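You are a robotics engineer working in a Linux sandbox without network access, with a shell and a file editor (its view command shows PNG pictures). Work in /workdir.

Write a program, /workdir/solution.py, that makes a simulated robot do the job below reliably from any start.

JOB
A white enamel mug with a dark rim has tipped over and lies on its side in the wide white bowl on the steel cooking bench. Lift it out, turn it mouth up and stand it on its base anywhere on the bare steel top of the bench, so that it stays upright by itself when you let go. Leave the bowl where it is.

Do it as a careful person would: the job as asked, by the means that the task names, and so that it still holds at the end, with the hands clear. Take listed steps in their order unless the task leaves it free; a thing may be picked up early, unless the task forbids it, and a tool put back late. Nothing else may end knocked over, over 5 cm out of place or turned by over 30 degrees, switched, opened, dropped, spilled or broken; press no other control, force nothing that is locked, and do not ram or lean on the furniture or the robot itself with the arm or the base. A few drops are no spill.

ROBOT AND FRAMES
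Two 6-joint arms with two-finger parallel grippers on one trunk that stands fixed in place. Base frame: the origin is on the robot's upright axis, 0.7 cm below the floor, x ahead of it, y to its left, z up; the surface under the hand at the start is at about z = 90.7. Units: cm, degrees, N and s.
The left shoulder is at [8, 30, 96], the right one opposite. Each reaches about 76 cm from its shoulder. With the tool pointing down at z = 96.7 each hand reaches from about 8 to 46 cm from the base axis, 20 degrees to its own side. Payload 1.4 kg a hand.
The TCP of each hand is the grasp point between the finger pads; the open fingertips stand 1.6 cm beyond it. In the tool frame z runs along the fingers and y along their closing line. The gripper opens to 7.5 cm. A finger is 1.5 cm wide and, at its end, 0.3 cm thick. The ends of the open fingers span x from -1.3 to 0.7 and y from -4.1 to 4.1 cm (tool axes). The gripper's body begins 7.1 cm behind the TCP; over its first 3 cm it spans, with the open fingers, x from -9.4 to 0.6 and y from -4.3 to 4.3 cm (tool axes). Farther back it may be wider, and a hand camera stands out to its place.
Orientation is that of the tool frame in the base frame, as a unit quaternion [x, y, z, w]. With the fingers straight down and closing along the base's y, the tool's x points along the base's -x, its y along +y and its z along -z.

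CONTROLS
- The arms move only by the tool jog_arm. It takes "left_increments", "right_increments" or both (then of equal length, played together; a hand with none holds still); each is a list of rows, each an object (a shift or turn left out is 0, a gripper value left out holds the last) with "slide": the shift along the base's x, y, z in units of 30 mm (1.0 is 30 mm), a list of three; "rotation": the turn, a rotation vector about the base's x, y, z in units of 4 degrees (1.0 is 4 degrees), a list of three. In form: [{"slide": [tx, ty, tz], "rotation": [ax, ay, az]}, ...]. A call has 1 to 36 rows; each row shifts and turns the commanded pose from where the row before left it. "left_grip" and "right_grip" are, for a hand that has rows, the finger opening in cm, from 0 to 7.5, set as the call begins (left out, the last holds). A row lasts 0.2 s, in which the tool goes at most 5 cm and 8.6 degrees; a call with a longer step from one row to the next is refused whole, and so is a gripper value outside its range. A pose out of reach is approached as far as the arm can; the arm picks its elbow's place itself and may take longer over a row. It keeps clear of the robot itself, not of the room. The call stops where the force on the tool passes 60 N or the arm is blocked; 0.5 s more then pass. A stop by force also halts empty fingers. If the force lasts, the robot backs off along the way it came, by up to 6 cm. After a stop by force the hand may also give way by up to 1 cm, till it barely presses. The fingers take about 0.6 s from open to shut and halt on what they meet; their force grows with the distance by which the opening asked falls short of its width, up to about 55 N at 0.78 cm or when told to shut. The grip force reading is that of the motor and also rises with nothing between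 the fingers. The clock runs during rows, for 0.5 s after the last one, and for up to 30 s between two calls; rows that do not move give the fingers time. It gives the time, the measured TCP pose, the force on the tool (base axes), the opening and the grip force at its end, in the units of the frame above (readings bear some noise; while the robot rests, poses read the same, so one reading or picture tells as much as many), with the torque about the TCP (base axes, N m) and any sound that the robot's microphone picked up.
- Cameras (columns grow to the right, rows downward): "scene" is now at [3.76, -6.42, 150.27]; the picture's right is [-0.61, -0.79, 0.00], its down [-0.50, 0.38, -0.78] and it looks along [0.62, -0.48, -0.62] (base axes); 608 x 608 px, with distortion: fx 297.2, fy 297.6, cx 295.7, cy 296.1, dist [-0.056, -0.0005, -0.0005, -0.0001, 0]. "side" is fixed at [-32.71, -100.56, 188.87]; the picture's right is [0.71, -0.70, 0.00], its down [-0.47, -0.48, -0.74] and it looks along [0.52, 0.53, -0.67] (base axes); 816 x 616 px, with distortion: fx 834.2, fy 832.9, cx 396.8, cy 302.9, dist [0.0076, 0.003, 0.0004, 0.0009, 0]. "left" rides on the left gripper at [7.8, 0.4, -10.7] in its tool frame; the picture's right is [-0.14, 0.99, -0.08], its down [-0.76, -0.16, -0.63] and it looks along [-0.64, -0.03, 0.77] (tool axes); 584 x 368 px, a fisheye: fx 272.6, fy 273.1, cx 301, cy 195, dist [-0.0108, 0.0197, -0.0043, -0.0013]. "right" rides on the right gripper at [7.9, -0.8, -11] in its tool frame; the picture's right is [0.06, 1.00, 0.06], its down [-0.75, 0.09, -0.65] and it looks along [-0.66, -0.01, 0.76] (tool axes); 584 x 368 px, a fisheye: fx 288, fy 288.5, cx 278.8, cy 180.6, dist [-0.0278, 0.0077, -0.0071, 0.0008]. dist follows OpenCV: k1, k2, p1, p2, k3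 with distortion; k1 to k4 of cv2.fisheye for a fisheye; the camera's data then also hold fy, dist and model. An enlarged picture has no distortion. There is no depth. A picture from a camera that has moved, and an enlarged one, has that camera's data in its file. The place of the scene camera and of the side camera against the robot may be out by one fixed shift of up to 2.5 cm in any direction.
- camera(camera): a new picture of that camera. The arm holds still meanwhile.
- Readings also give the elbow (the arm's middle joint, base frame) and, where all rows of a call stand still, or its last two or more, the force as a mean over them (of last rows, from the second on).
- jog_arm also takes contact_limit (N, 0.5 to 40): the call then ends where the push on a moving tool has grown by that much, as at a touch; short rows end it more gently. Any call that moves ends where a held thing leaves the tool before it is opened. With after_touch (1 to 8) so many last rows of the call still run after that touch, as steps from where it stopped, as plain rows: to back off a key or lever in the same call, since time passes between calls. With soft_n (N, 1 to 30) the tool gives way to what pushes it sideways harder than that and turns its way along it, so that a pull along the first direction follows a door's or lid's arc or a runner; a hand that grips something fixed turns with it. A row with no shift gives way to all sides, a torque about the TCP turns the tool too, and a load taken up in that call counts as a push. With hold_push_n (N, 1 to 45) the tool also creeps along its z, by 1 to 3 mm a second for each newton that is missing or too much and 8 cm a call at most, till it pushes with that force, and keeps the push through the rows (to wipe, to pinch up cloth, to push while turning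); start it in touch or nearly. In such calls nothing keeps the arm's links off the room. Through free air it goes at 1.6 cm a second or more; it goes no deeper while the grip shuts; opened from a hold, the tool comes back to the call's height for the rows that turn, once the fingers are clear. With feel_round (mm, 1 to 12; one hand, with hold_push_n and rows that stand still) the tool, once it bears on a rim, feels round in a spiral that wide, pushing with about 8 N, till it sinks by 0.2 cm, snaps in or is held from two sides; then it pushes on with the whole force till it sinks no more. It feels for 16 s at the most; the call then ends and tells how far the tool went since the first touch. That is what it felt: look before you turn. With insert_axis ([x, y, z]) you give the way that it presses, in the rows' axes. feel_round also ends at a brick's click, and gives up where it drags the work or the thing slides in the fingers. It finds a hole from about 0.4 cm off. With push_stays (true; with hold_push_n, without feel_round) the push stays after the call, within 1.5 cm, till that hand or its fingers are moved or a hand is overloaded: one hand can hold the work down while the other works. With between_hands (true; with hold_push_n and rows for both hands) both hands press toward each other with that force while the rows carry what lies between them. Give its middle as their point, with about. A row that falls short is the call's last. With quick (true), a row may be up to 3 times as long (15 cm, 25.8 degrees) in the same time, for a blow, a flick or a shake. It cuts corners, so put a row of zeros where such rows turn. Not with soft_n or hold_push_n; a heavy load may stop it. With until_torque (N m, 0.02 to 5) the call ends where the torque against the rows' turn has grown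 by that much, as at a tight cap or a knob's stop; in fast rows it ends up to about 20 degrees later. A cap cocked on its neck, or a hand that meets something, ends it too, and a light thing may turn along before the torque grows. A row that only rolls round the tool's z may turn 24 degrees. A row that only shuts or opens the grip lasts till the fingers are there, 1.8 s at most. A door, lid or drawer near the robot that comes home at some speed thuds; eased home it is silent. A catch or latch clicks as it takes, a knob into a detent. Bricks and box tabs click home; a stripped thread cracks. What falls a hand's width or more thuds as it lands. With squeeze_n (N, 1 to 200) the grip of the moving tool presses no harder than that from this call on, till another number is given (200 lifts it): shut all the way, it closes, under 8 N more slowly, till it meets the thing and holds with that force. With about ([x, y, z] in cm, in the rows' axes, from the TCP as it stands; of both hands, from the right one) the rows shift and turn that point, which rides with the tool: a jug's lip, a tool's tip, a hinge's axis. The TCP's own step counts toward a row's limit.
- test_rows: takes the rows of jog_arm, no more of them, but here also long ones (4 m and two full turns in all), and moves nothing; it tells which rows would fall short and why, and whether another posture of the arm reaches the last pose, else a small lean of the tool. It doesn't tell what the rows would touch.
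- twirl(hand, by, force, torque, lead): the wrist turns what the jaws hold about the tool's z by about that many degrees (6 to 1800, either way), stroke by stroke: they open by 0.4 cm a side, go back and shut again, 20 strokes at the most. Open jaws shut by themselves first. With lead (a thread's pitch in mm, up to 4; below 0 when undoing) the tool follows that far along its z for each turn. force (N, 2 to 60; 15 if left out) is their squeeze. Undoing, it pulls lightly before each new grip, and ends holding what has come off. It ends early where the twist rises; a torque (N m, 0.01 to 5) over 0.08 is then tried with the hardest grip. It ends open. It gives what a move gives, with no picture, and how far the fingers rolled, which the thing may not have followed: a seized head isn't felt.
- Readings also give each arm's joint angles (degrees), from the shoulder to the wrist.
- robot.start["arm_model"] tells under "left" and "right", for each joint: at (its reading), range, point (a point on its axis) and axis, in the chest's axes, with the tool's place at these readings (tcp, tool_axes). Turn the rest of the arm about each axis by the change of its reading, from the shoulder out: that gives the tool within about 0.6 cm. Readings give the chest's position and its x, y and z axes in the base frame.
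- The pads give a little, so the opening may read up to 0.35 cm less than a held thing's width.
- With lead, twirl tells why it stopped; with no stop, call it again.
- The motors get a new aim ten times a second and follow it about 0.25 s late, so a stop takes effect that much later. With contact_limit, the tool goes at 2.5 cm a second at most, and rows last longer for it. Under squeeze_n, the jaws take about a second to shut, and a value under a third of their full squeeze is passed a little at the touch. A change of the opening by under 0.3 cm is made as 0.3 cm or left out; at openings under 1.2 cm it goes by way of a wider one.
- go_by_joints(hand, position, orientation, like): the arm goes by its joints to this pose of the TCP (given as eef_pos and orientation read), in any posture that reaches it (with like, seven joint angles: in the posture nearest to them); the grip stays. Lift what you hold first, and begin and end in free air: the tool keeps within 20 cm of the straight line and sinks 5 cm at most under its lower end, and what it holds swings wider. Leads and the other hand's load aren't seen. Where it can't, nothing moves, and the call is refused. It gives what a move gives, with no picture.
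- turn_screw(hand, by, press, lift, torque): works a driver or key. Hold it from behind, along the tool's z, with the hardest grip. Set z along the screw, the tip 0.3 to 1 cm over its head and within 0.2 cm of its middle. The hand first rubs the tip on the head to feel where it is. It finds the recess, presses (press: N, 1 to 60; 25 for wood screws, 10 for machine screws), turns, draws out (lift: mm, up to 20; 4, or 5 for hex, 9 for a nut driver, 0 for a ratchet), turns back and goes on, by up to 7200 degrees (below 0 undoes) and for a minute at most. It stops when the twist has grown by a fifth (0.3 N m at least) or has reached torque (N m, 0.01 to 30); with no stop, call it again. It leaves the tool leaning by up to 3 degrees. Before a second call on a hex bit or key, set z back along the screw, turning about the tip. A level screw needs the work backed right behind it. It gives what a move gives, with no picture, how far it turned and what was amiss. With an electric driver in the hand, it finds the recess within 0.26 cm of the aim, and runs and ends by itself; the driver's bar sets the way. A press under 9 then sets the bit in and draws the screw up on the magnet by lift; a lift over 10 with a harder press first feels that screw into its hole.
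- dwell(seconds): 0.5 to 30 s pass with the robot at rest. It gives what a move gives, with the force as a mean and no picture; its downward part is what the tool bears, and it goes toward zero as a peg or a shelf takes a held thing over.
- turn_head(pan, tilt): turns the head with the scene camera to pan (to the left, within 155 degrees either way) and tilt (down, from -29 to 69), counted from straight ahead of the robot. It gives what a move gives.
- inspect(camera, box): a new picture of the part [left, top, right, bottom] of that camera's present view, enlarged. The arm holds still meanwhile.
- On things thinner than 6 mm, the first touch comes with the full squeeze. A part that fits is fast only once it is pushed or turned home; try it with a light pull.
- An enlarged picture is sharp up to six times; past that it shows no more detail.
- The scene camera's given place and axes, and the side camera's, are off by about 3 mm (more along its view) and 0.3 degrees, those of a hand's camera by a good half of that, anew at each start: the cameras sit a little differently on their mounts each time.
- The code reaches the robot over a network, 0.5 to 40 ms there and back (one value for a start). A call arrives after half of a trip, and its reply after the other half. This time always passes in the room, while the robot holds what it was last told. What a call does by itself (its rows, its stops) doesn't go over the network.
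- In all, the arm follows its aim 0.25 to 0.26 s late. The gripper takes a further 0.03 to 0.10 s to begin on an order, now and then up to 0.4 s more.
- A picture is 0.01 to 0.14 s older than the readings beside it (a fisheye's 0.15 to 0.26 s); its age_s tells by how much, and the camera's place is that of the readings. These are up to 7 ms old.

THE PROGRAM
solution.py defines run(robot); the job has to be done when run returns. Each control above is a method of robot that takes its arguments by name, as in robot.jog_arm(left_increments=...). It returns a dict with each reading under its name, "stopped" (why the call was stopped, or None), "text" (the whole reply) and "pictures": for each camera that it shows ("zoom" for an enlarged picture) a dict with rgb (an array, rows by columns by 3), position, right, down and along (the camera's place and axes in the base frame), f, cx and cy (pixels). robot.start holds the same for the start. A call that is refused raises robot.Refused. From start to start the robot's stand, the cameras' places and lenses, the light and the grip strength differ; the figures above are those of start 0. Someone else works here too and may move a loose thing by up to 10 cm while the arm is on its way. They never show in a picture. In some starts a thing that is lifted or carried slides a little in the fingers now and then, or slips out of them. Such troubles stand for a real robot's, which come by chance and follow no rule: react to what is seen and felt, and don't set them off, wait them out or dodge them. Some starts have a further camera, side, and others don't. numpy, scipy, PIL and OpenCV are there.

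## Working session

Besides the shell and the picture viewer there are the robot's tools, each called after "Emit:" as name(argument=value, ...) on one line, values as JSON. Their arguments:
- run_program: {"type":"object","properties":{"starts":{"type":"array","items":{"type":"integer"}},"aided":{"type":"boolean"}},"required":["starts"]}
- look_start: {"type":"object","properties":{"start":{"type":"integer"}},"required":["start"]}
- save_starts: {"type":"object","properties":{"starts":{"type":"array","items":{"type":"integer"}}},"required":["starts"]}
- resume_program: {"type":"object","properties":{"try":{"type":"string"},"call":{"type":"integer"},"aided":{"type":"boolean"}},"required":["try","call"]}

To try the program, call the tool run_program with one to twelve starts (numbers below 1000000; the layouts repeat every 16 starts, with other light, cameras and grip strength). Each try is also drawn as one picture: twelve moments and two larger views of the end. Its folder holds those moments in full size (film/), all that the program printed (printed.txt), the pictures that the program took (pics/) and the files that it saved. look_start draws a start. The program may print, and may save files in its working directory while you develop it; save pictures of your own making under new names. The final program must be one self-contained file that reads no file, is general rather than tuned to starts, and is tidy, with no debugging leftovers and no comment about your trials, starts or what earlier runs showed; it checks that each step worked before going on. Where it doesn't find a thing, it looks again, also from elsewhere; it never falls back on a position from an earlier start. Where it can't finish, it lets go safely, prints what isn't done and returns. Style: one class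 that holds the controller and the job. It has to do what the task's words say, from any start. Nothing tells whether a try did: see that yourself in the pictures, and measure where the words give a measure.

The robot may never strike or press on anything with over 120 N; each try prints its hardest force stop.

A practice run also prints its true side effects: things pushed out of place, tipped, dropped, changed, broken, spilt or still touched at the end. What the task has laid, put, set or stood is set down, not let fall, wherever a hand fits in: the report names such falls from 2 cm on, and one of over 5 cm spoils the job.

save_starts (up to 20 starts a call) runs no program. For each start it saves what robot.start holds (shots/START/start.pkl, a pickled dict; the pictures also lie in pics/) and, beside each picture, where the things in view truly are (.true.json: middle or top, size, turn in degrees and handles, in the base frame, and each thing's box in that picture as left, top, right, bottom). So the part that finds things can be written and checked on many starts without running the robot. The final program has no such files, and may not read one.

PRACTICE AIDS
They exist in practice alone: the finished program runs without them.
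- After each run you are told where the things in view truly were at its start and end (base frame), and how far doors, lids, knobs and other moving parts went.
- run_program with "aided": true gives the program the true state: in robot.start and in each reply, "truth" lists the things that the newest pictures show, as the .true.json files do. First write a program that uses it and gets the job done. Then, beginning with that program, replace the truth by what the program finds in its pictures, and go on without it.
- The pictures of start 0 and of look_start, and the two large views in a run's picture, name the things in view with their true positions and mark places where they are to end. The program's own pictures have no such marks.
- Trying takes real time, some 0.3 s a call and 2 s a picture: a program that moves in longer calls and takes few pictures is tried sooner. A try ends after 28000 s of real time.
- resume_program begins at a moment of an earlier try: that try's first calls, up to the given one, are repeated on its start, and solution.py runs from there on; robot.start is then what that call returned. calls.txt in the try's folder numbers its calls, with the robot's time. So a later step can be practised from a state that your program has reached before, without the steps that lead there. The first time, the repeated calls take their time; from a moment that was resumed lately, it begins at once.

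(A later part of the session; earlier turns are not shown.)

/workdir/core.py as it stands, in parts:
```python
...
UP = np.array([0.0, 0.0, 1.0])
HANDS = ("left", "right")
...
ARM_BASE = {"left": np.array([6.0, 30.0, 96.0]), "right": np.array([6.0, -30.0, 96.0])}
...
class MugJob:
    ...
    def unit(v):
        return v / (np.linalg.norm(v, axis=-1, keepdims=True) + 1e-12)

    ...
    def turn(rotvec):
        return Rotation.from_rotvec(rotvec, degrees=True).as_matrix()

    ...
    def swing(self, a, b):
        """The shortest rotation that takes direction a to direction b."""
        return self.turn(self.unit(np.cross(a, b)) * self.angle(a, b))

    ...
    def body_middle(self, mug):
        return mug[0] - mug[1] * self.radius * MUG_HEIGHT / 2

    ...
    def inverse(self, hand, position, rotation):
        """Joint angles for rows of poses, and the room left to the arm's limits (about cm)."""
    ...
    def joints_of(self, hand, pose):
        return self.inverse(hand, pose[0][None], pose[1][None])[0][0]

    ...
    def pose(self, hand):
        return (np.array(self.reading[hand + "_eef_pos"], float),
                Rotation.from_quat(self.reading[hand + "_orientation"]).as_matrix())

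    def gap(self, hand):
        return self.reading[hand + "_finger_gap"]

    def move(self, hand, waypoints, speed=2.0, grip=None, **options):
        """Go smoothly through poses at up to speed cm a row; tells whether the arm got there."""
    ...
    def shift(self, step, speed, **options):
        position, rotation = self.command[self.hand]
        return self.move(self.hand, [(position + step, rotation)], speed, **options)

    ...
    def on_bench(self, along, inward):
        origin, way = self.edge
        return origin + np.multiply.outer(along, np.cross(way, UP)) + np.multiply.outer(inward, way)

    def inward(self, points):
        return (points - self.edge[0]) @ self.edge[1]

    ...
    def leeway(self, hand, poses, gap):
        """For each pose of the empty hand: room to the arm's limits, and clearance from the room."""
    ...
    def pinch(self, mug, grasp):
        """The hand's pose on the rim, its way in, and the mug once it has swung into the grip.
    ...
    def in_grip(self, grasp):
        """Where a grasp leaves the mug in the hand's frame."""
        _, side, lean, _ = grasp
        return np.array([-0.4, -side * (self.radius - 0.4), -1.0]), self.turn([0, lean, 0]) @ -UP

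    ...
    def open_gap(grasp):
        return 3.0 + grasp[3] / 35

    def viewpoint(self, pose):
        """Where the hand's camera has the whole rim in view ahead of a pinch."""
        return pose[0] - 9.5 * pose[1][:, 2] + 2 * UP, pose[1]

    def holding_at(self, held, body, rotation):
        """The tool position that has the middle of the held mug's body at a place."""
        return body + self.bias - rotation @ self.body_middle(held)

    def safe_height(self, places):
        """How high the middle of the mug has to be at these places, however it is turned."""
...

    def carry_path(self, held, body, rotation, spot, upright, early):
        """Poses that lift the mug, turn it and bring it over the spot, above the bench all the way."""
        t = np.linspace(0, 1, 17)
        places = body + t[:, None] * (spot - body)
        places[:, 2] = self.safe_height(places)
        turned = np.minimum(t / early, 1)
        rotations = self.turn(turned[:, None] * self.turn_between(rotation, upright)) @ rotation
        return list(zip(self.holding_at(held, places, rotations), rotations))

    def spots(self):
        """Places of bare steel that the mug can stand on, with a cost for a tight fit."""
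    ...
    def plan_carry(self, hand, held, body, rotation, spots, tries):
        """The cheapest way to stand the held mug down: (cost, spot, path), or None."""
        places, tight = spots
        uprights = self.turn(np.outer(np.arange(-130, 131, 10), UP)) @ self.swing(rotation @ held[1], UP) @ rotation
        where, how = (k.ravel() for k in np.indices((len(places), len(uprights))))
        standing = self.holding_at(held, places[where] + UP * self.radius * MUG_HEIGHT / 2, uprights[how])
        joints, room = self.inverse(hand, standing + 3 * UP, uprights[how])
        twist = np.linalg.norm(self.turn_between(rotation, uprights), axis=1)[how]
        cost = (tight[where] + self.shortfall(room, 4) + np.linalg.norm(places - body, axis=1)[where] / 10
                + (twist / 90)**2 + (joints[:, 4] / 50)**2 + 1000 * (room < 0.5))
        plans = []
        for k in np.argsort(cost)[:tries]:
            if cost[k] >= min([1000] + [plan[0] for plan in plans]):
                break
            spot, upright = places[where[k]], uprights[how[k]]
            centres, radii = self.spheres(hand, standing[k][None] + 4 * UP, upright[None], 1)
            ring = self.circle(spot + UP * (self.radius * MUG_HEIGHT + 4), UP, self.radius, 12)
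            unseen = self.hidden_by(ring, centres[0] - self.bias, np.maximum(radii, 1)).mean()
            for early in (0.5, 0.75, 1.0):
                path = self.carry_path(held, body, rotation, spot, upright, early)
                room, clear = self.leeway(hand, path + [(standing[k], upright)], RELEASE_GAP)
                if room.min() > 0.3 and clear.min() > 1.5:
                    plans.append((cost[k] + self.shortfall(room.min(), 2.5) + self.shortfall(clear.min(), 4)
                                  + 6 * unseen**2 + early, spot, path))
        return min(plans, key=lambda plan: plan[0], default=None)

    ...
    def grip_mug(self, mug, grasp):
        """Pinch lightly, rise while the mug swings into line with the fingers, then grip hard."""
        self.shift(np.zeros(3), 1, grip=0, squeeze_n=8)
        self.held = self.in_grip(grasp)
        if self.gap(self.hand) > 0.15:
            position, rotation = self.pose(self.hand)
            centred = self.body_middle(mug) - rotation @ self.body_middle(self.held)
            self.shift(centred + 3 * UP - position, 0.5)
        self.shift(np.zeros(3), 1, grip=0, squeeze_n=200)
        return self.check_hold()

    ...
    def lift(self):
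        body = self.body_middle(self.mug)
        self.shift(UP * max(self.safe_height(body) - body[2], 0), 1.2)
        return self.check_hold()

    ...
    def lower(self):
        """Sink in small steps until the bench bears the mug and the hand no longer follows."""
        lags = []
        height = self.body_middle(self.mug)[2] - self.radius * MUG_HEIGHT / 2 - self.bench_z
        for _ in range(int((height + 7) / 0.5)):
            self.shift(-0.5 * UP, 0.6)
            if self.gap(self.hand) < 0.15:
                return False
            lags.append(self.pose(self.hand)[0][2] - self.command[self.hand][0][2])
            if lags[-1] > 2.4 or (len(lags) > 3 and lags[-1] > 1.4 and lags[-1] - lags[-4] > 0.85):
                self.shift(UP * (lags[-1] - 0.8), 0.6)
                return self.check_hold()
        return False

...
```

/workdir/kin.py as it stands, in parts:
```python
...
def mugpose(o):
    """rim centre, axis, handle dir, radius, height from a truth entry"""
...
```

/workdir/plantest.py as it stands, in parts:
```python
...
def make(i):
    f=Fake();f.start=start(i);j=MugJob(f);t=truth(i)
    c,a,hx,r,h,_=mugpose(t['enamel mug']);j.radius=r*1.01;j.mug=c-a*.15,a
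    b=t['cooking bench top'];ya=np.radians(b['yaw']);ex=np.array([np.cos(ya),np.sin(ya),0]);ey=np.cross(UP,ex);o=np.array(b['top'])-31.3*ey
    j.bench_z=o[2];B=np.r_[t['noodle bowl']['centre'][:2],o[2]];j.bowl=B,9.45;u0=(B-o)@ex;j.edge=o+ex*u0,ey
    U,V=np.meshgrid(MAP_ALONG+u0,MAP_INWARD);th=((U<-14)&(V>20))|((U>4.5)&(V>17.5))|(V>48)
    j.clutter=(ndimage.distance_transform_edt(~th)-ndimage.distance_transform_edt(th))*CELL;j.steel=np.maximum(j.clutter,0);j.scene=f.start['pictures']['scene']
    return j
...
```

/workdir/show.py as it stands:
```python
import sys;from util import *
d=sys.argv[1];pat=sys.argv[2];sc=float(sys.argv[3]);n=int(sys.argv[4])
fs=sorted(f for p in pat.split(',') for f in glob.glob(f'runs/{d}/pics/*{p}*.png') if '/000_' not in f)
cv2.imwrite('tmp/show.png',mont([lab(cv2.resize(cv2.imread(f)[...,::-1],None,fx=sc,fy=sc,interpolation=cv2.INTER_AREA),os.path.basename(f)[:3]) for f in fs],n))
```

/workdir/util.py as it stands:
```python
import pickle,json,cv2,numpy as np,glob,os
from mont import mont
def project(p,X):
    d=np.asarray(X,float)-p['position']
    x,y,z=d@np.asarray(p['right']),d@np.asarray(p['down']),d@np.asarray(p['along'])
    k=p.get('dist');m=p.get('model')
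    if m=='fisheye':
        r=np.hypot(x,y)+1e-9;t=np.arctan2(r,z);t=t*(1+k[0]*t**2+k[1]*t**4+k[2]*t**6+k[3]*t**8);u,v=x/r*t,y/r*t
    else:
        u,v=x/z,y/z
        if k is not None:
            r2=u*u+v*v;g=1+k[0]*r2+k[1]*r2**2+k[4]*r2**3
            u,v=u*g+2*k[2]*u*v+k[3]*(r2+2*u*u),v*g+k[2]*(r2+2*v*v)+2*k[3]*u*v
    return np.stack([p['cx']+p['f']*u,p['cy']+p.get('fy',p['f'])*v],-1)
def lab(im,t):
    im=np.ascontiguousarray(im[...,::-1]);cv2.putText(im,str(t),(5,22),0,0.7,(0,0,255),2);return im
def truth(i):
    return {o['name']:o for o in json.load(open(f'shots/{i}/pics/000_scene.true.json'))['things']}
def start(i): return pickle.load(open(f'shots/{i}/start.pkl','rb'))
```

```bash
cd /workdir && cat > far.py <<'EOF'
from plantest import *
for i in map(int,sys.argv[1:]):
    j=make(i);print('start',i,'mug',j.mug,'r %.2f'%j.radius,'edge',j.edge,'base-edge %.1f'%-j.inward(ARM_BASE['left']),'%.1f'%-j.inward(ARM_BASE['right']))
    places,tight=j.spots()
    for hand in HANDS:
      for lean in (30,37,44,50,55,60,65):
        out=[]
        for side in (1,-1):
            best=None
            for around in (0,15,-15,30,-30):
                for dive in range(0,43,6):
                    g=around,side,lean,dive;pose,way,_=j.pinch(j.mug,g)
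                    room,clear=j.leeway(hand,[(pose[0]-d*way,pose[1]) for d in (0,2,4.5)]+[j.viewpoint(pose)],j.open_gap(g))
                    s=min(room.min()/2,clear.min())
                    if best is None or s>best[0]: best=s,g,room.min(),clear.min()
            g=best[1];held=j.in_grip(g);rot=j.pinch(j.mug,g)[0][1]
            ups=j.turn(np.outer(np.arange(-130,131,10),UP))@j.swing(rot@held[1],UP)@rot
            w,h=(k.ravel() for k in np.indices((len(places),len(ups))))
            st=j.holding_at(held,places[w]+UP*j.radius*.9,ups[h]);q,room=j.inverse(hand,st+2*UP,ups[h]);k=room.argmax()
            out.append('%s room %.1f clr %.1f | place room %.1f u %.0f v %.0f yaw %d q %s'%(g,best[2],best[3],room[k],(places[w[k]]-j.edge[0])@np.cross(j.edge[1],UP),j.inward(places[w[k]]),h[k]*10-130,q[k].round()) if best[0]>0 else '-')
        if out!=['-','-']: print(' ',hand,*out)
EOF
python3 far.py 3 7 35 39 19
```

```text
start 3 mug (array([67.6,  8.4, 97.9]), array([-0.9,  0.2,  0.3])) r 4.34 edge (array([58.3,  9. , 90.7]), array([ 1. , -0.1,  0. ])) base-edge 54.2 47.9
  left (0, 1, 30, 12) room 3.3 clr 1.6 | place room -4.4 u -20 v 6 yaw 130 q [ -0.  62.  14.  78. -13. -24.] (0, -1, 30, 6) room 3.5 clr 0.9 | place room -4.4 u -20 v 6 yaw -110 q [-3. 62. 14. 78. 14. 26.]
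  left (0, 1, 37, 12) room 3.0 clr 1.4 | place room -1.7 u -20 v 6 yaw 120 q [  0.  62.  14.  69. -10. -14.] (0, -1, 37, 6) room 2.4 clr 0.7 | place room -1.7 u -20 v 6 yaw -100 q [-3. 62. 14. 69. 11. 16.]
  left (0, 1, 44, 12) room 2.4 clr 1.1 | place room 1.1 u -20 v 6 yaw 120 q [ -0.  50.  37.  50. -12. -13.] (0, -1, 44, 0) room 1.5 clr 0.4 | place room 1.1 u -20 v 6 yaw -100 q [-3. 50. 37. 50. 14. 15.]
  left (0, 1, 50, 12) room 1.7 clr 1.0 | place room 3.4 u -20 v 6 yaw 120 q [ -1.  42.  56.  34. -14. -12.] (-30, -1, 50, 18) room 1.6 clr 0.3 | place room 3.4 u -20 v 6 yaw -70 q [-3. 42. 56. 33. 10.  9.]
  left (0, 1, 55, 6) room 2.6 clr 0.8 | place room 5.4 u -20 v 6 yaw 120 q [ -1.  37.  66.  23. -15. -11.] (-30, -1, 55, 18) room 0.8 clr 0.3 | place room 5.4 u -20 v 6 yaw -70 q [-3. 37. 67. 22. 11.  8.]
  left (0, 1, 60, 6) room 1.7 clr 0.6 | place room 7.2 u -20 v 6 yaw 120 q [ -2.  34.  75.  12. -17. -10.] -
  left (15, 1, 65, 24) room 1.0 clr 0.1 | place room 9.0 u -20 v 6 yaw 100 q [ 0. 32. 82.  1. -7. -4.] -
  right - (-30, -1, 30, 12) room 1.0 clr 0.3 | place room 1.1 u 40 v 6 yaw -80 q [-3. 47. 37. 68. 12. 22.]
  right - (-30, -1, 37, 24) room 1.4 clr 0.4 | place room 3.7 u 40 v 6 yaw -80 q [-3. 36. 58. 51. 13. 18.]
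  right - (-30, -1, 44, 36) room 1.3 clr 0.4 | place room 6.5 u 40 v 6 yaw -80 q [-3. 30. 72. 36. 13. 14.]
  right - (0, -1, 50, 0) room 1.2 clr 0.5 | place room 8.9 u 40 v 6 yaw -100 q [-2. 25. 82. 25. 16. 14.]
  right - (0, -1, 55, 6) room 0.7 clr 0.7 | place room 10.8 u 40 v 6 yaw -90 q [-4. 22. 89. 14.  7.  5.]
  right - (0, -1, 60, 6) room 1.0 clr 0.6 | place room 12.8 u 40 v 6 yaw -90 q [-4. 20. 96.  4.  8.  4.]
  right - (0, -1, 65, 6) room 1.1 clr 0.3 | place room 14.6 u 40 v 6 yaw -90 q [ -4.  18. 102.  -5.   8.   4.]
start 7 mug (array([67.7, 10.2, 96.7]), array([-1. ,  0. ,  0.1])) r 4.04 edge (array([57.8, 10.4, 90.8]), array([ 1., -0.,  0.])) base-edge 52.2 51.1
  left (-15, 1, 30, 24) room 3.7 clr 1.0 | place room -2.4 u -20 v 6 yaw 130 q [  2.  61.  14.  78. -13. -23.] (0, -1, 30, 18) room 0.3 clr 0.2 | place room -2.4 u -20 v 6 yaw -110 q [-2. 61. 14. 77. 10. 18.]
  left (-15, 1, 37, 24) room 3.5 clr 1.1 | place room 0.4 u -18 v 6 yaw 120 q [ -0.  54.  27.  63. -11. -15.] (-30, -1, 37, 12) room 2.5 clr 0.1 | place room 0.3 u -20 v 6 yaw -80 q [-2. 55. 27. 63.  9. 12.]
  left (-15, 1, 44, 24) room 3.1 clr 1.2 | place room 3.1 u -20 v 6 yaw 120 q [  2.  41.  54.  42. -11. -12.] (-30, -1, 44, 12) room 1.5 clr 0.2 | place room 3.1 u -18 v 6 yaw -80 q [-3. 42. 54. 42.  9. 10.]
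  left (-15, 1, 50, 24) room 2.5 clr 1.1 | place room 5.5 u -20 v 6 yaw 120 q [  1.  35.  67.  29. -13. -11.] -
  left (-15, 1, 55, 24) room 1.9 clr 1.1 | place room 7.4 u -20 v 6 yaw 120 q [  1.  32.  76.  19. -14. -10.] -
  left (-15, 1, 60, 18) room 1.4 clr 0.6 | place room 9.3 u -20 v 6 yaw 120 q [  1.  29.  84.   8. -14.  -8.] -
  left (15, 1, 65, 36) room 2.5 clr 0.1 | place room 11.1 u -20 v 6 yaw 100 q [  0.  27.  90.  -2. -15.  -7.] -
  right - (0, -1, 30, 6) room 0.6 clr 0.1 | place room -1.5 u 40 v 6 yaw -110 q [-2. 61. 14. 77. 10. 18.]
  right - (-30, -1, 37, 12) room 3.7 clr 0.1 | place room 1.2 u 40 v 6 yaw -80 q [-2. 48. 39. 57.  9. 12.]
  right - (-30, -1, 44, 12) room 4.1 clr 0.2 | place room 4.0 u 40 v 6 yaw -80 q [-1. 38. 59. 40. 11. 11.]
  right - (-30, -1, 50, 18) room 4.0 clr 0.2 | place room 6.4 u 40 v 6 yaw -80 q [-1. 33. 71. 27. 10.  9.]
  right - (0, -1, 55, 18) room 0.2 clr 0.0 | place room 8.3 u 40 v 6 yaw -100 q [-1. 29. 80. 16.  8.  6.]
  right - (-15, -1, 60, 30) room 1.2 clr 0.0 | place room 10.2 u 40 v 6 yaw -90 q [-1. 27. 87.  6.  8.  5.]
  right - (-15, -1, 65, 36) room 0.3 clr 0.0 | place room 12.1 u 40 v 6 yaw -90 q [-1. 25. 94. -3.  8.  4.]
start 35 mug (array([68.2,  7. , 97.8]), array([-0.9, -0.2,  0.3])) r 4.34 edge (array([58.3,  9.1, 90.7]), array([ 1. , -0.1,  0. ])) base-edge 54.2 47.9
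  left (0, 1, 30, 12) room 3.0 clr 1.6 | place room -4.4 u -20 v 6 yaw 110 q [ -0.  62.  14.  78. -14. -26.] (-30, -1, 30, 0) room 1.9 clr 0.1 | place room -4.4 u -20 v 6 yaw -100 q [-3. 62. 14. 78. 13. 25.]
  left (-15, 1, 37, 6) room 2.9 clr 1.8 | place room -1.7 u -20 v 6 yaw 110 q [  1.  62.  14.  69.  -9. -12.] (-30, -1, 37, 0) room 0.7 clr 0.0 | place room -1.7 u -20 v 6 yaw -90 q [-3. 62. 14. 69. 10. 14.]
  left (15, 1, 44, 30) room 3.0 clr 1.4 | place room 1.1 u -20 v 6 yaw 90 q [ -1.  50.  37.  51. -14. -15.] -
  left (0, 1, 50, 18) room 3.0 clr 1.5 | place room 3.4 u -20 v 6 yaw 100 q [ -1.  42.  56.  35. -16. -13.] -
  left (15, 1, 55, 36) room 2.8 clr 1.4 | place room 5.3 u -20 v 6 yaw 90 q [ -2.  37.  66.  23. -16. -12.] -
  left (-15, 1, 60, 0) room 3.2 clr 1.3 | place room 7.3 u -20 v 6 yaw 110 q [ -1.  34.  75.  12. -13.  -8.] -
  left (-15, 1, 65, 0) room 2.5 clr 1.2 | place room 9.1 u -20 v 6 yaw 110 q [ -1.  31.  83.   2. -14.  -7.] -
  right - (-30, -1, 30, 12) room 1.6 clr 0.3 | place room 1.1 u 40 v 6 yaw -100 q [-3. 47. 37. 68. 11. 21.]
  right - (0, -1, 37, 0) room 0.7 clr 0.4 | place room 3.7 u 40 v 6 yaw -120 q [-3. 37. 58. 50. 10. 14.]
  right - (0, -1, 44, 0) room 0.7 clr 0.4 | place room 6.5 u 40 v 6 yaw -120 q [-3. 30. 72. 36. 12. 13.]
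  right - (-30, -1, 50, 18) room 2.1 clr 0.2 | place room 8.9 u 40 v 6 yaw -90 q [-4. 25. 82. 23.  9.  7.]
  right - (-30, -1, 55, 18) room 2.0 clr 0.3 | place room 10.9 u 40 v 6 yaw -90 q [-3. 22. 89. 14. 10.  7.]
  right - (-30, -1, 60, 24) room 1.0 clr 0.3 | place room 12.8 u 40 v 6 yaw -90 q [-3. 20. 96.  4.  8.  5.]
start 39 mug (array([67.7, 10.6, 97.1]), array([-1. ,  0.1,  0.3])) r 4.04 edge (array([57.8, 10.4, 90.8]), array([ 1., -0.,  0.])) base-edge 52.2 51.1
  left (-15, 1, 30, 18) room 3.0 clr 1.3 | place room -2.4 u -18 v 6 yaw 130 q [  0.  61.  14.  77. -10. -17.] (0, -1, 30, 18) room 2.0 clr 0.7 | place room -2.4 u -18 v 6 yaw -110 q [-3. 61. 14. 78. 12. 22.]
  left (-15, 1, 37, 18) room 2.3 clr 1.5 | place room 0.3 u -18 v 6 yaw 130 q [ -0.  54.  27.  63. -12. -17.] (-15, -1, 37, 18) room 2.5 clr 0.4 | place room 0.3 u -18 v 6 yaw -90 q [-3. 54. 27. 63. 10. 13.]
  left (-15, 1, 44, 12) room 1.8 clr 1.0 | place room 3.1 u -20 v 6 yaw 130 q [  1.  41.  54.  42. -12. -13.] (-15, -1, 44, 18) room 0.9 clr 0.3 | place room 3.1 u -18 v 6 yaw -90 q [-3. 41. 54. 42. 12. 13.]
  left (0, 1, 50, 24) room 1.4 clr 0.6 | place room 5.5 u -18 v 6 yaw 110 q [-0. 36. 67. 28. -9. -8.] -
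  left (0, 1, 55, 24) room 0.8 clr 0.5 | place room 7.4 u -18 v 6 yaw 110 q [ -0.  32.  76.  18. -10.  -7.] -
  left (0, 1, 60, 18) room 1.8 clr 0.3 | place room 9.3 u -18 v 6 yaw 110 q [ -1.  29.  84.   8. -11.  -6.] -
  left (15, 1, 65, 30) room 1.1 clr 0.1 | place room 11.2 u -18 v 6 yaw 100 q [ -1.  27.  91.  -2. -11.  -5.] -
  right - (-15, -1, 30, 0) room 0.4 clr 0.1 | place room -1.4 u 40 v 6 yaw -90 q [-1. 61. 14. 78. 11. 19.]
  right - (-15, -1, 37, 12) room 0.4 clr 0.3 | place room 1.3 u 40 v 6 yaw -90 q [-1. 48. 39. 58. 12. 16.]
  right - (-15, -1, 44, 18) room 0.6 clr 0.3 | place room 4.0 u 40 v 6 yaw -90 q [-0. 38. 59. 40. 13. 14.]
  right - (-15, -1, 50, 24) room 0.5 clr 0.3 | place room 6.4 u 40 v 6 yaw -90 q [-0. 33. 71. 28. 14. 12.]
  right - (-15, -1, 55, 24) room 1.0 clr 0.3 | place room 8.3 u 40 v 6 yaw -90 q [ 0. 29. 80. 18. 16. 11.]
  right - (-15, -1, 60, 30) room 0.5 clr 0.2 | place room 10.2 u 40 v 6 yaw -90 q [ 1. 27. 87.  8. 16. 10.]
  right - (-15, -1, 65, 30) room 0.8 clr 0.2 | place room 12.0 u 40 v 6 yaw -90 q [ 1. 25. 94. -2. 17.  8.]
start 19 mug (array([67.3,  7.8, 97.9]), array([-0.9,  0.1,  0.4])) r 4.34 edge (array([58.3,  9. , 90.7]), array([ 1. , -0.1,  0. ])) base-edge 54.2 47.9
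  left (0, 1, 30, 12) room 3.7 clr 1.7 | place room -4.4 u -20 v 6 yaw 120 q [ -0.  62.  14.  77. -13. -24.] (0, -1, 30, 0) room 1.1 clr 0.5 | place room -4.4 u -20 v 6 yaw -110 q [-4. 62. 14. 76. 10. 17.]
  left (-15, 1, 37, 6) room 3.3 clr 1.9 | place room -1.7 u -20 v 6 yaw 130 q [ -1.  61.  14.  70. -14. -19.] (-30, -1, 37, 12) room 1.8 clr 0.4 | place room -1.7 u -20 v 6 yaw -80 q [-4. 62. 14. 69.  9. 13.]
  left (-15, 1, 44, 6) room 2.7 clr 2.0 | place room 1.1 u -20 v 6 yaw 120 q [ 0. 50. 37. 49. -9. -9.] (-30, -1, 44, 12) room 1.1 clr 0.3 | place room 1.1 u -20 v 6 yaw -80 q [-3. 50. 37. 50. 11. 12.]
  left (-15, 1, 50, 0) room 2.3 clr 1.3 | place room 3.4 u -20 v 6 yaw 120 q [ 0. 42. 56. 33. -9. -8.] -
  left (0, 1, 55, 12) room 3.2 clr 1.0 | place room 5.4 u -20 v 6 yaw 110 q [ -1.  37.  66.  23. -15. -11.] -
  left (0, 1, 60, 12) room 2.8 clr 1.0 | place room 7.2 u -20 v 6 yaw 110 q [ -2.  34.  75.  12. -16.  -9.] -
  left (0, 1, 65, 12) room 2.2 clr 0.8 | place room 9.0 u -20 v 6 yaw 110 q [ -2.  31.  83.   2. -17.  -8.] -
  right - (-30, -1, 30, 18) room 1.0 clr 0.5 | place room 1.1 u 40 v 6 yaw -90 q [-3. 47. 37. 68. 12. 21.]
  right - (-30, -1, 37, 24) room 1.4 clr 0.4 | place room 3.7 u 40 v 6 yaw -90 q [-3. 36. 58. 51. 14. 19.]
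  right - (0, -1, 44, 0) room 1.2 clr 0.5 | place room 6.5 u 40 v 6 yaw -110 q [-2. 30. 72. 37. 14. 15.]
  right - (0, -1, 50, 0) room 1.5 clr 0.5 | place room 8.8 u 40 v 6 yaw -100 q [-4. 25. 82. 23.  7.  6.]
  right - (0, -1, 55, 0) room 1.5 clr 0.4 | place room 10.8 u 40 v 6 yaw -100 q [-4. 22. 89. 14.  8.  5.]
  right - (-30, -1, 60, 42) room 1.3 clr 0.3 | place room 12.8 u 40 v 6 yaw -90 q [-1. 20. 96.  6. 17. 10.]
  right - (0, -1, 65, 6) room 0.4 clr 0.4 | place room 14.6 u 40 v 6 yaw -100 q [ -3.  18. 102.  -5.   9.   4.]
```

```bash
cd /workdir && cat > far2.py <<'EOF'
from plantest import *
for i,g in ((3,(0,1,50,12)),(7,(-15,1,50,24))):
    j=make(i);hand='left';held=j.in_grip(g);rot=j.pinch(j.mug,g)[0][1];body=j.body_middle(j.mug)
    spot=j.on_bench(-22.,7.)
    for yaw in (100,120):
      up=j.turn(UP*yaw)@j.swing(rot@held[1],UP)@rot
      path=j.carry_path(held,body,rot,spot,up,1.0);room,clear=j.leeway(hand,path,3.2)
      print(i,yaw,room,clear,sep='\n');print([j.joints_of(hand,p).round() for p in path[::4]],[p[0][2].round() for p in path])
EOF
python3 far2.py | sed 's/np.float64//g;s/array//g'
```

```text
3
100
[-3.9 -2.8 -1.9 -1.2 -0.7 -0.3 -0.   0.1  0.1 -0.1 -0.3 -0.7 -1.2 -0.1  1.5  1.2  0.4]
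[10.8 10.1  9.5  9.2 10.7 10.8 10.8 10.8 10.8 10.7 10.6 10.5 10.4  9.5  9.9  9.3  9.9]
[([-11.,  60.,  14.,  49.,  51.,  91.]), ([-8., 58., 14., 42., 40., 63.]), ([-4., 53., 20., 40., 27., 42.]), ([ 0., 55., 14., 52., 15., 23.]), ([ 5., 54., 28., 48.,  6.,  5.])] [(112.0), (112.0), (112.0), (112.0), (112.0), (112.0), (112.0), (112.0), (112.0), (112.0), (112.0), (111.0), (111.0), (108.0), (103.0), (102.0), (102.0)]
3
120
[-3.9 -2.3 -1.   0.1  1.   1.6  2.   2.3  2.3  2.2  1.9  1.4  0.7  1.6  3.   2.4  1.2]
[10.8 10.   9.2  9.9 10.9 10.9 10.9 10.9 10.8 10.8 10.7 10.5 10.5 11.   9.6  9.2  9.9]
[([-11.,  60.,  14.,  49.,  51.,  91.]), ([-8., 48., 36., 26., 35., 59.]), ([-6., 40., 48., 21., 16., 35.]), ([-3., 45., 33., 39., -1., 13.]), ([  1.,  48.,  39.,  44., -12., -11.])] [(112.0), (112.0), (112.0), (112.0), (112.0), (112.0), (112.0), (112.0), (112.0), (112.0), (112.0), (111.0), (111.0), (108.0), (103.0), (102.0), (102.0)]
7
100
[-4.3 -3.5 -2.8 -2.2 -1.7 -1.3 -0.9 -0.7 -0.6 -0.5 -0.5 -0.6 -0.5  1.7  3.3  2.9  2.5]
[10.7 10.3 10.   9.6  9.7  9.8  9.8  9.8  9.8  9.8  9.8  9.7  9.8  9.   8.7  8.9  9.2]
[([-14.,  58.,  14.,  58.,  33.,  98.]), ([-10.,  56.,  14.,  52.,  27.,  71.]), ([-5., 55., 14., 52., 19., 48.]), ([ 1., 54., 14., 56., 12., 26.]), ([ 7., 43., 50., 38.,  7.,  6.])] [(111.0), (111.0), (112.0), (112.0), (112.0), (112.0), (112.0), (111.0), (111.0), (111.0), (111.0), (111.0), (110.0), (106.0), (102.0), (102.0), (101.0)]
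7
120
[-4.3 -3.1 -2.  -1.1 -0.3  0.4  0.8  1.2  1.4  1.4  1.4  1.2  1.2  3.3  4.6  4.1  3.4]
[10.7 10.4  9.8  9.6  9.8  9.8  9.9  9.9  9.9  9.9  9.8  9.8 10.  10.5  8.4  8.7  9.2]
[([-14.,  58.,  14.,  58.,  33.,  98.]), ([-11.,  57.,  14.,  48.,  23.,  67.]), ([-7., 42., 40., 33.,  9., 41.]), ([-2., 42., 39., 40., -3., 16.]), ([  3.,  39.,  56.,  36., -11., -10.])] [(111.0), (111.0), (112.0), (112.0), (112.0), (112.0), (112.0), (111.0), (111.0), (111.0), (111.0), (111.0), (110.0), (106.0), (102.0), (102.0), (101.0)]
```

```bash
cd /workdir && ls runs/006_start1/pics/*.png | xargs -n1 basename | tr '\n' ' '; python3 show.py 006_start1 024_left,028_left,036_left,040_left,044_left,069_left 0.8 3; python3 - <<'EOF'
import sys;sys.path.insert(0,'/workdir')
from util import *;from kin import *
o=[]
for i in sorted(map(int,os.listdir('shots'))):
    if not os.path.exists(f'shots/{i}/start.pkl'): continue
    c,a,hx,r,h,_=mugpose(truth(i)['enamel mug']);top=unit(UP-a*a[2]);o.append('%d:%.0f'%(i,np.degrees(np.arctan2(np.cross(top,hx)@a,top@hx))))
print(*o)
EOF
```

```text
000_left.png 000_right.png 000_scene.png 000_side.png 009_scene.png 010_zoom.png 013_scene.png 014_zoom.png 017_scene.png 018_zoom.png 021_scene.png 022_zoom.png 023_zoom.png 024_zoom.png 027_left.png 029_left.png 031_left.png 034_left.png 036_left.png 038_left.png 040_left.png 045_left.png 048_left.png 051_left.png 054_scene.png 055_zoom.png 057_left.png 060_scene.png 061_zoom.png 078_left.png 085_scene.png 086_zoom.png 089_scene.png 090_zoom.png 093_scene.png 094_zoom.png 097_scene.png 098_zoom.png 099_zoom.png 0:79 1:88 2:88 3:80 4:80 5:81 6:85 7:87 8:76 9:84 10:86 11:84 12:86 13:86 15:86 16:88 17:85 18:88 19:82 20:84 21:85 22:86 23:85 24:88 25:83 26:82 27:84 28:84 29:84 30:86 31:83 35:86 39:83 42:88 46:84
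```

View /workdir/tmp/show.png

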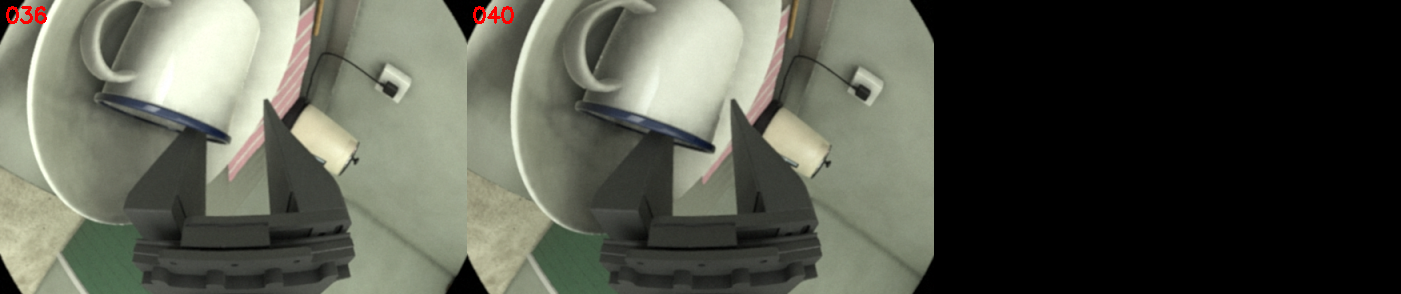

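```bash
cd /workdir && cp core.py tmp/core_v1.py && python3 - <<'EOF'
s=open('core.py').read()
def rep(a,b):
    global s
    assert s.count(a)==1,(s.count(a),a)
    s=s.replace(a,b)
rep('''    def carry_path(self, held, body, rotation, spot, upright, early):
        """Poses that lift the mug, turn it and bring it over the spot, above the bench all the way."""''','''    def within_reach(self, hand, held, places, rotations):
        """Poses that hold the mug at these places, the wrist straightened as far as reach requires."""
        outstretched = self.unit(places - ARM_BASE[hand] - 15 * UP)
        fingers = rotations[:, :, 2]
        angles = np.degrees(np.arccos(np.clip(np.sum(fingers * outstretched, 1), -1, 1)))
        turns = np.multiply.outer(np.linspace(0, 0.7, 22), self.unit(np.cross(fingers, outstretched)) * angles[:, None])
        turned = self.turn(turns.reshape(-1, 3)) @ np.tile(rotations, (len(turns), 1, 1))
        positions = self.holding_at(held, np.tile(places, (len(turns), 1)), turned)
        room = self.inverse(hand, positions, turned)[1].reshape(len(turns), -1)
        chosen = np.minimum(room, 1.5).argmax(0) * len(places) + np.arange(len(places))
        return list(zip(positions[chosen], turned[chosen]))

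    def carry_path(self, hand, held, body, rotation, spot, upright, early):
        """Poses that turn the lifted mug and bring it over the spot, above the bench all the way."""''')
rep('''        return list(zip(self.holding_at(held, places, rotations), rotations))
''','''        return self.within_reach(hand, held, places, rotations)
''')
rep("path = self.carry_path(held, body","path = self.carry_path(hand, held, body")
rep("np.arange(-130, 131, 10)","np.arange(-140, 141, 10)")
rep('''        """Pinch lightly, rise while the mug swings into line with the fingers, then grip hard."""
        self.shift(np.zeros(3), 1, grip=0, squeeze_n=8)
        self.held = self.in_grip(grasp)
        if self.gap(self.hand) > 0.15:
            position, rotation = self.pose(self.hand)
            centred = self.body_middle(mug) - rotation @ self.body_middle(self.held)
            self.shift(centred + 3 * UP - position, 0.5)
        self.shift(np.zeros(3), 1, grip=0, squeeze_n=200)
''','''        """Shut the fingers, which swings the mug into line with them, and ease it off its support."""
        position, rotation = self.pose(self.hand)
        self.shift(np.zeros(3), 1, grip=0)
        self.held = self.in_grip(grasp)
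        if self.gap(self.hand) > 0.15:
            centred = self.body_middle(mug) - rotation @ self.body_middle(self.held)
            self.shift(centred + 2 * UP - position, 0.7)
''')
rep('''        body = self.body_middle(self.mug)
        self.shift(UP * max(self.safe_height(body) - body[2], 0), 1.2)
''','''        body, rotation = self.body_middle(self.mug), self.command[self.hand][1]
        places = body + np.outer(np.linspace(0.2, 1, 5), UP) * max(self.safe_height(body) - body[2], 0)
        self.move(self.hand, self.within_reach(self.hand, self.held, places, np.array([rotation] * 5)), 1.2)
''')
rep("self.shift(UP * (lags[-1] - 0.8), 0.6)","self.shift(UP * (lags[-1] - 0.5), 0.6)")
open('core.py','w').write(s)
EOF
time python3 plantest.py 0 1 2 3 5 7 8 9 10 11 19 23 30 35 39; cat core.py dev.py > solution.py
```

```text
0 right (15, -1, 30, 18) room [14.  12.7] clr 2.1 q [ 17.  27. -62.] carry 4.2 u 22 v 9 room 2.8/7.6 clr 4.2 [ 58. -18. -33.] 1s
1 left (-15, 1, 44, 18) room [8.7 8.6] clr 2.1 q [13. 10. 82.] carry 5.2 u -22 v 10 room 1.6/3.2 clr 8.5 [43.  3.  3.] 1s
2 left (-15, 1, 37, 36) room [6.4 7.8] clr 1.6 q [24. -8. 70.] carry 5.4 u -22 v 9 room 1.5/3.4 clr 8.8 [52. -4. -5.] 1s
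3 left (0, 1, 55, 6) room [2.6 3.8] clr 0.8 q [13. 58. 92.] carry 9.8 u -22 v 8 room 1.5/2.1 clr 8.4 [33. -4. -3.] 1s
5 left (-15, 1, 37, 6) room [8.5 8.5] clr 2.4 q [ 1. -0. 84.] carry 4.6 u 22 v 9 room 4.1/8.8 clr 4.0 [45. -2. -3.] 1s
7 left (-15, 1, 50, 24) room [2.5 3.7] clr 1.1 q [29. 33. 98.] carry 8.6 u -22 v 8 room 1.5/2.5 clr 9.2 [ 38. -11. -10.] 1s
8 left (15, -1, 30, 18) room [4.5 3.7] clr 1.8 q [  16.  -18. -100.] carry 7.6 u -24 v 9 room 1.6/2.6 clr 5.0 [64.  9. 16.] 1s
9 right (0, -1, 30, 6) room [12.4 12.3] clr 2.6 q [ -3.  11. -66.] carry 4.9 u 22 v 9 room 3.2/7.8 clr 5.0 [ 57. -15. -28.] 1s
10 left (15, -1, 20, 24) room [4.9 4.1] clr 2.0 q [ 16.  -8. -99.] carry 5.7 u -22 v 10 room 2.1/5.4 clr 4.5 [ 67.  -7. -20.] 1s
11 left (0, 1, 37, 6) room [7.7 6.3] clr 2.7 q [ 2. 33. 87.] carry 6.0 u -24 v 9 room 2.6/2.9 clr 9.5 [53.  0.  0.] 1s
19 left (0, 1, 55, 12) room [3.2 5.5] clr 1.0 q [12. 47. 83.] carry 9.2 u -22 v 8 room 1.6/2.1 clr 8.7 [33. -3. -2.] 1s
23 left (0, 1, 20, 24) room [7.  5.3] clr 1.7 q [12. 20. 90.] carry 4.8 u 22 v 9 room 1.9/4.7 clr 4.8 [69. -3. -8.] 1s
30 left (0, -1, 20, 12) room [6.4 4.4] clr 2.0 q [  1. -21. -91.] carry 6.7 u -28 v 9 room 2.1/2.4 clr 4.8 [ 77.  -8. -22.] 1s
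35 left (-15, 1, 55, 6) room [2.4 5.4] clr 1.9 q [20. 30. 93.] carry 9.6 u -22 v 8 room 1.5/2.3 clr 8.7 [ 33. -11.  -8.] 1s
39 left (-15, 1, 44, 18) room [1.5 2.2] clr 1.5 q [ 37.  34. 104.] carry 16.4 u -22 v 7 room 1.5/1.6 clr 9.4 [ 48. -11. -12.] 1s
real	0m18.456s
user	0m18.438s
sys	0m0.139s
```

Emit:
run_program(starts=[2,3,39,5], aided=true)

```text
start 2: the program ran to its end; ended at 133 s after 120 calls; force stops 0; side effects: none; picture: runs/007_start2/film.png
truly, at the start (base frame, cm): enamel mug middle [61.6, 8.8, 95.9], turned 107.0 degrees; cooking bench top top [80.5, -1.3, 90.4], turned -92.0 degrees; right hot plate heat dial middle [68.7, 25.6, 94.8], turned to 210.0 degrees (shut 210.0, open 0.0); noodle bowl middle [61.7, 7.4, 94.7], turned 15.0 degrees; left hot plate heat dial middle [69.4, 48.5, 94.8], turned to 210.0 degrees (shut 210.0, open 0.0); cooking bench drawer middle [64.8, -0.8, 76.5], slid to 0.0 (shut 0.0, open 49.5); dish cloth middle [81.1, -21.4, 90.5], its own corners [[66.1, -5.1, 90.5], [64.9, -35.3, 90.6], [95.2, -37.1, 90.5], [96.3, -6.8, 90.5]], 100% lying open; hot plate middle [83.1, 36.6, 94.7], turned -92.0 degrees
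truly, at the end (base frame, cm): enamel mug middle [57.2, 28.3, 94.1], turned -123.0 degrees; cooking bench top top [80.5, -1.3, 90.4], turned -92.0 degrees; noodle bowl middle [61.7, 7.4, 94.7], turned 15.0 degrees; right hot plate heat dial middle [68.7, 25.6, 94.8], turned to 210.0 degrees (shut 210.0, open 0.0)
truly, parts that move: right hot plate heat dial turns from 210 (shut) to 0 (open) degrees: 210 at the start, 210 to 210 on the way, 210 at the end; left hot plate heat dial turns from 210 (shut) to 0 (open) degrees: 210 at the start, 210 to 210 on the way, 210 at the end; cooking bench drawer slides from 0 (shut) to 495 (open) mm: 0 at the start, 0 to 0 on the way, 0 at the end
The mug stands upright on the bare steel.

start 3: the program ran to its end; ended at 87 s after 79 calls; force stops 0; side effects: none; picture: runs/007_start3/film.png
truly, at the start (base frame, cm): enamel mug middle [71.6, 9.1, 96.8], turned 74.0 degrees; cooking bench top top [88.6, -1.7, 90.7], turned -96.0 degrees; noodle bowl middle [70.9, 7.7, 94.9], turned -5.0 degrees; right hot plate heat dial middle [78.7, 25.9, 95.0], turned to 210.0 degrees (shut 210.0, open 0.0)
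truly, at the end (base frame, cm): enamel mug middle [69.7, 30.3, 94.7], turned -173.0 degrees; cooking bench top top [88.6, -1.7, 90.7], turned -96.0 degrees
truly, parts that move: right hot plate heat dial turns from 210 (shut) to 0 (open) degrees: 210 at the start, 210 to 210 on the way, 210 at the end; cooking bench drawer slides from 0 (shut) to 495 (open) mm: 0 at the start, 0 to 0 on the way, 0 at the end; left hot plate heat dial turns from 210 (shut) to 0 (open) degrees: 210 at the start, 210 to 210 on the way, 210 at the end
The mug stands upright on the bare steel.

start 39: the program ran to its end; ended at 97 s after 89 calls; force stops 0; side effects: none; picture: runs/007_start39/film.png
truly, at the start (base frame, cm): enamel mug middle [71.4, 11.6, 96.3], turned 80.0 degrees; cooking bench top top [89.0, 2.7, 90.8], turned -91.0 degrees; noodle bowl middle [70.9, 10.2, 95.1], turned -5.0 degrees; right hot plate heat dial middle [76.7, 29.3, 95.2], turned to 210.0 degrees (shut 210.0, open 0.0); left hot plate heat dial middle [76.9, 52.3, 95.2], turned to 210.0 degrees (shut 210.0, open 0.0); cooking bench drawer middle [73.4, 2.8, 76.9], slid to 0.0 (shut 0.0, open 49.5)
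truly, at the end (base frame, cm): enamel mug middle [65.3, 30.8, 94.6], turned -130.0 degrees; cooking bench top top [89.0, 2.7, 90.8], turned -91.0 degrees; noodle bowl middle [70.7, 10.3, 95.1], turned -4.0 degrees
truly, parts that move: right hot plate heat dial turns from 210 (shut) to 0 (open) degrees: 210 at the start, 210 to 210 on the way, 210 at the end; left hot plate heat dial turns from 210 (shut) to 0 (open) degrees: 210 at the start, 210 to 210 on the way, 210 at the end; cooking bench drawer slides from 0 (shut) to 495 (open) mm: 0 at the start, 0 to 0 on the way, 0 at the end
The mug stands upright on the bare steel.

start 5: the program ran to its end; ended at 87 s after 76 calls; force stops 0; side effects: none; picture: runs/007_start5/film.png
truly, at the start (base frame, cm): enamel mug middle [35.8, 56.4, 97.1], turned 158.0 degrees; cooking bench top top [53.6, 64.4, 90.8], turned -40.0 degrees; right hot plate heat dial middle [25.3, 71.9, 95.2], turned to 210.0 degrees (shut 210.0, open 0.0); noodle bowl middle [37.3, 55.6, 95.1], turned 66.0 degrees; left hot plate heat dial middle [7.7, 86.8, 95.2], turned to 210.0 degrees (shut 210.0, open 0.0); cooking bench drawer middle [43.5, 52.5, 76.9], slid to 0.0 (shut 0.0, open 49.5); hot plate middle [25.6, 90.1, 95.1], turned -40.0 degrees; saucepan middle [9.0, 99.5, 104.2], turned 170.0 degrees
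truly, at the end (base frame, cm): enamel mug middle [52.6, 34.0, 94.9], turned -144.0 degrees; cooking bench top top [53.6, 64.4, 90.8], turned -40.0 degrees; noodle bowl middle [37.4, 55.6, 95.1], turned 66.0 degrees
truly, parts that move: right hot plate heat dial turns from 210 (shut) to 0 (open) degrees: 210 at the start, 210 to 210 on the way, 210 at the end; left hot plate heat dial turns from 210 (shut) to 0 (open) degrees: 210 at the start, 210 to 210 on the way, 210 at the end; cooking bench drawer slides from 0 (shut) to 495 (open) mm: 0 at the start, 0 to 0 on the way, 0 at the end; kettle switch turns from 0 (shut) to 14 (open) degrees: 0 at the start, 0 to 0 on the way, 0 at the end
The mug stands upright on the bare steel.
```

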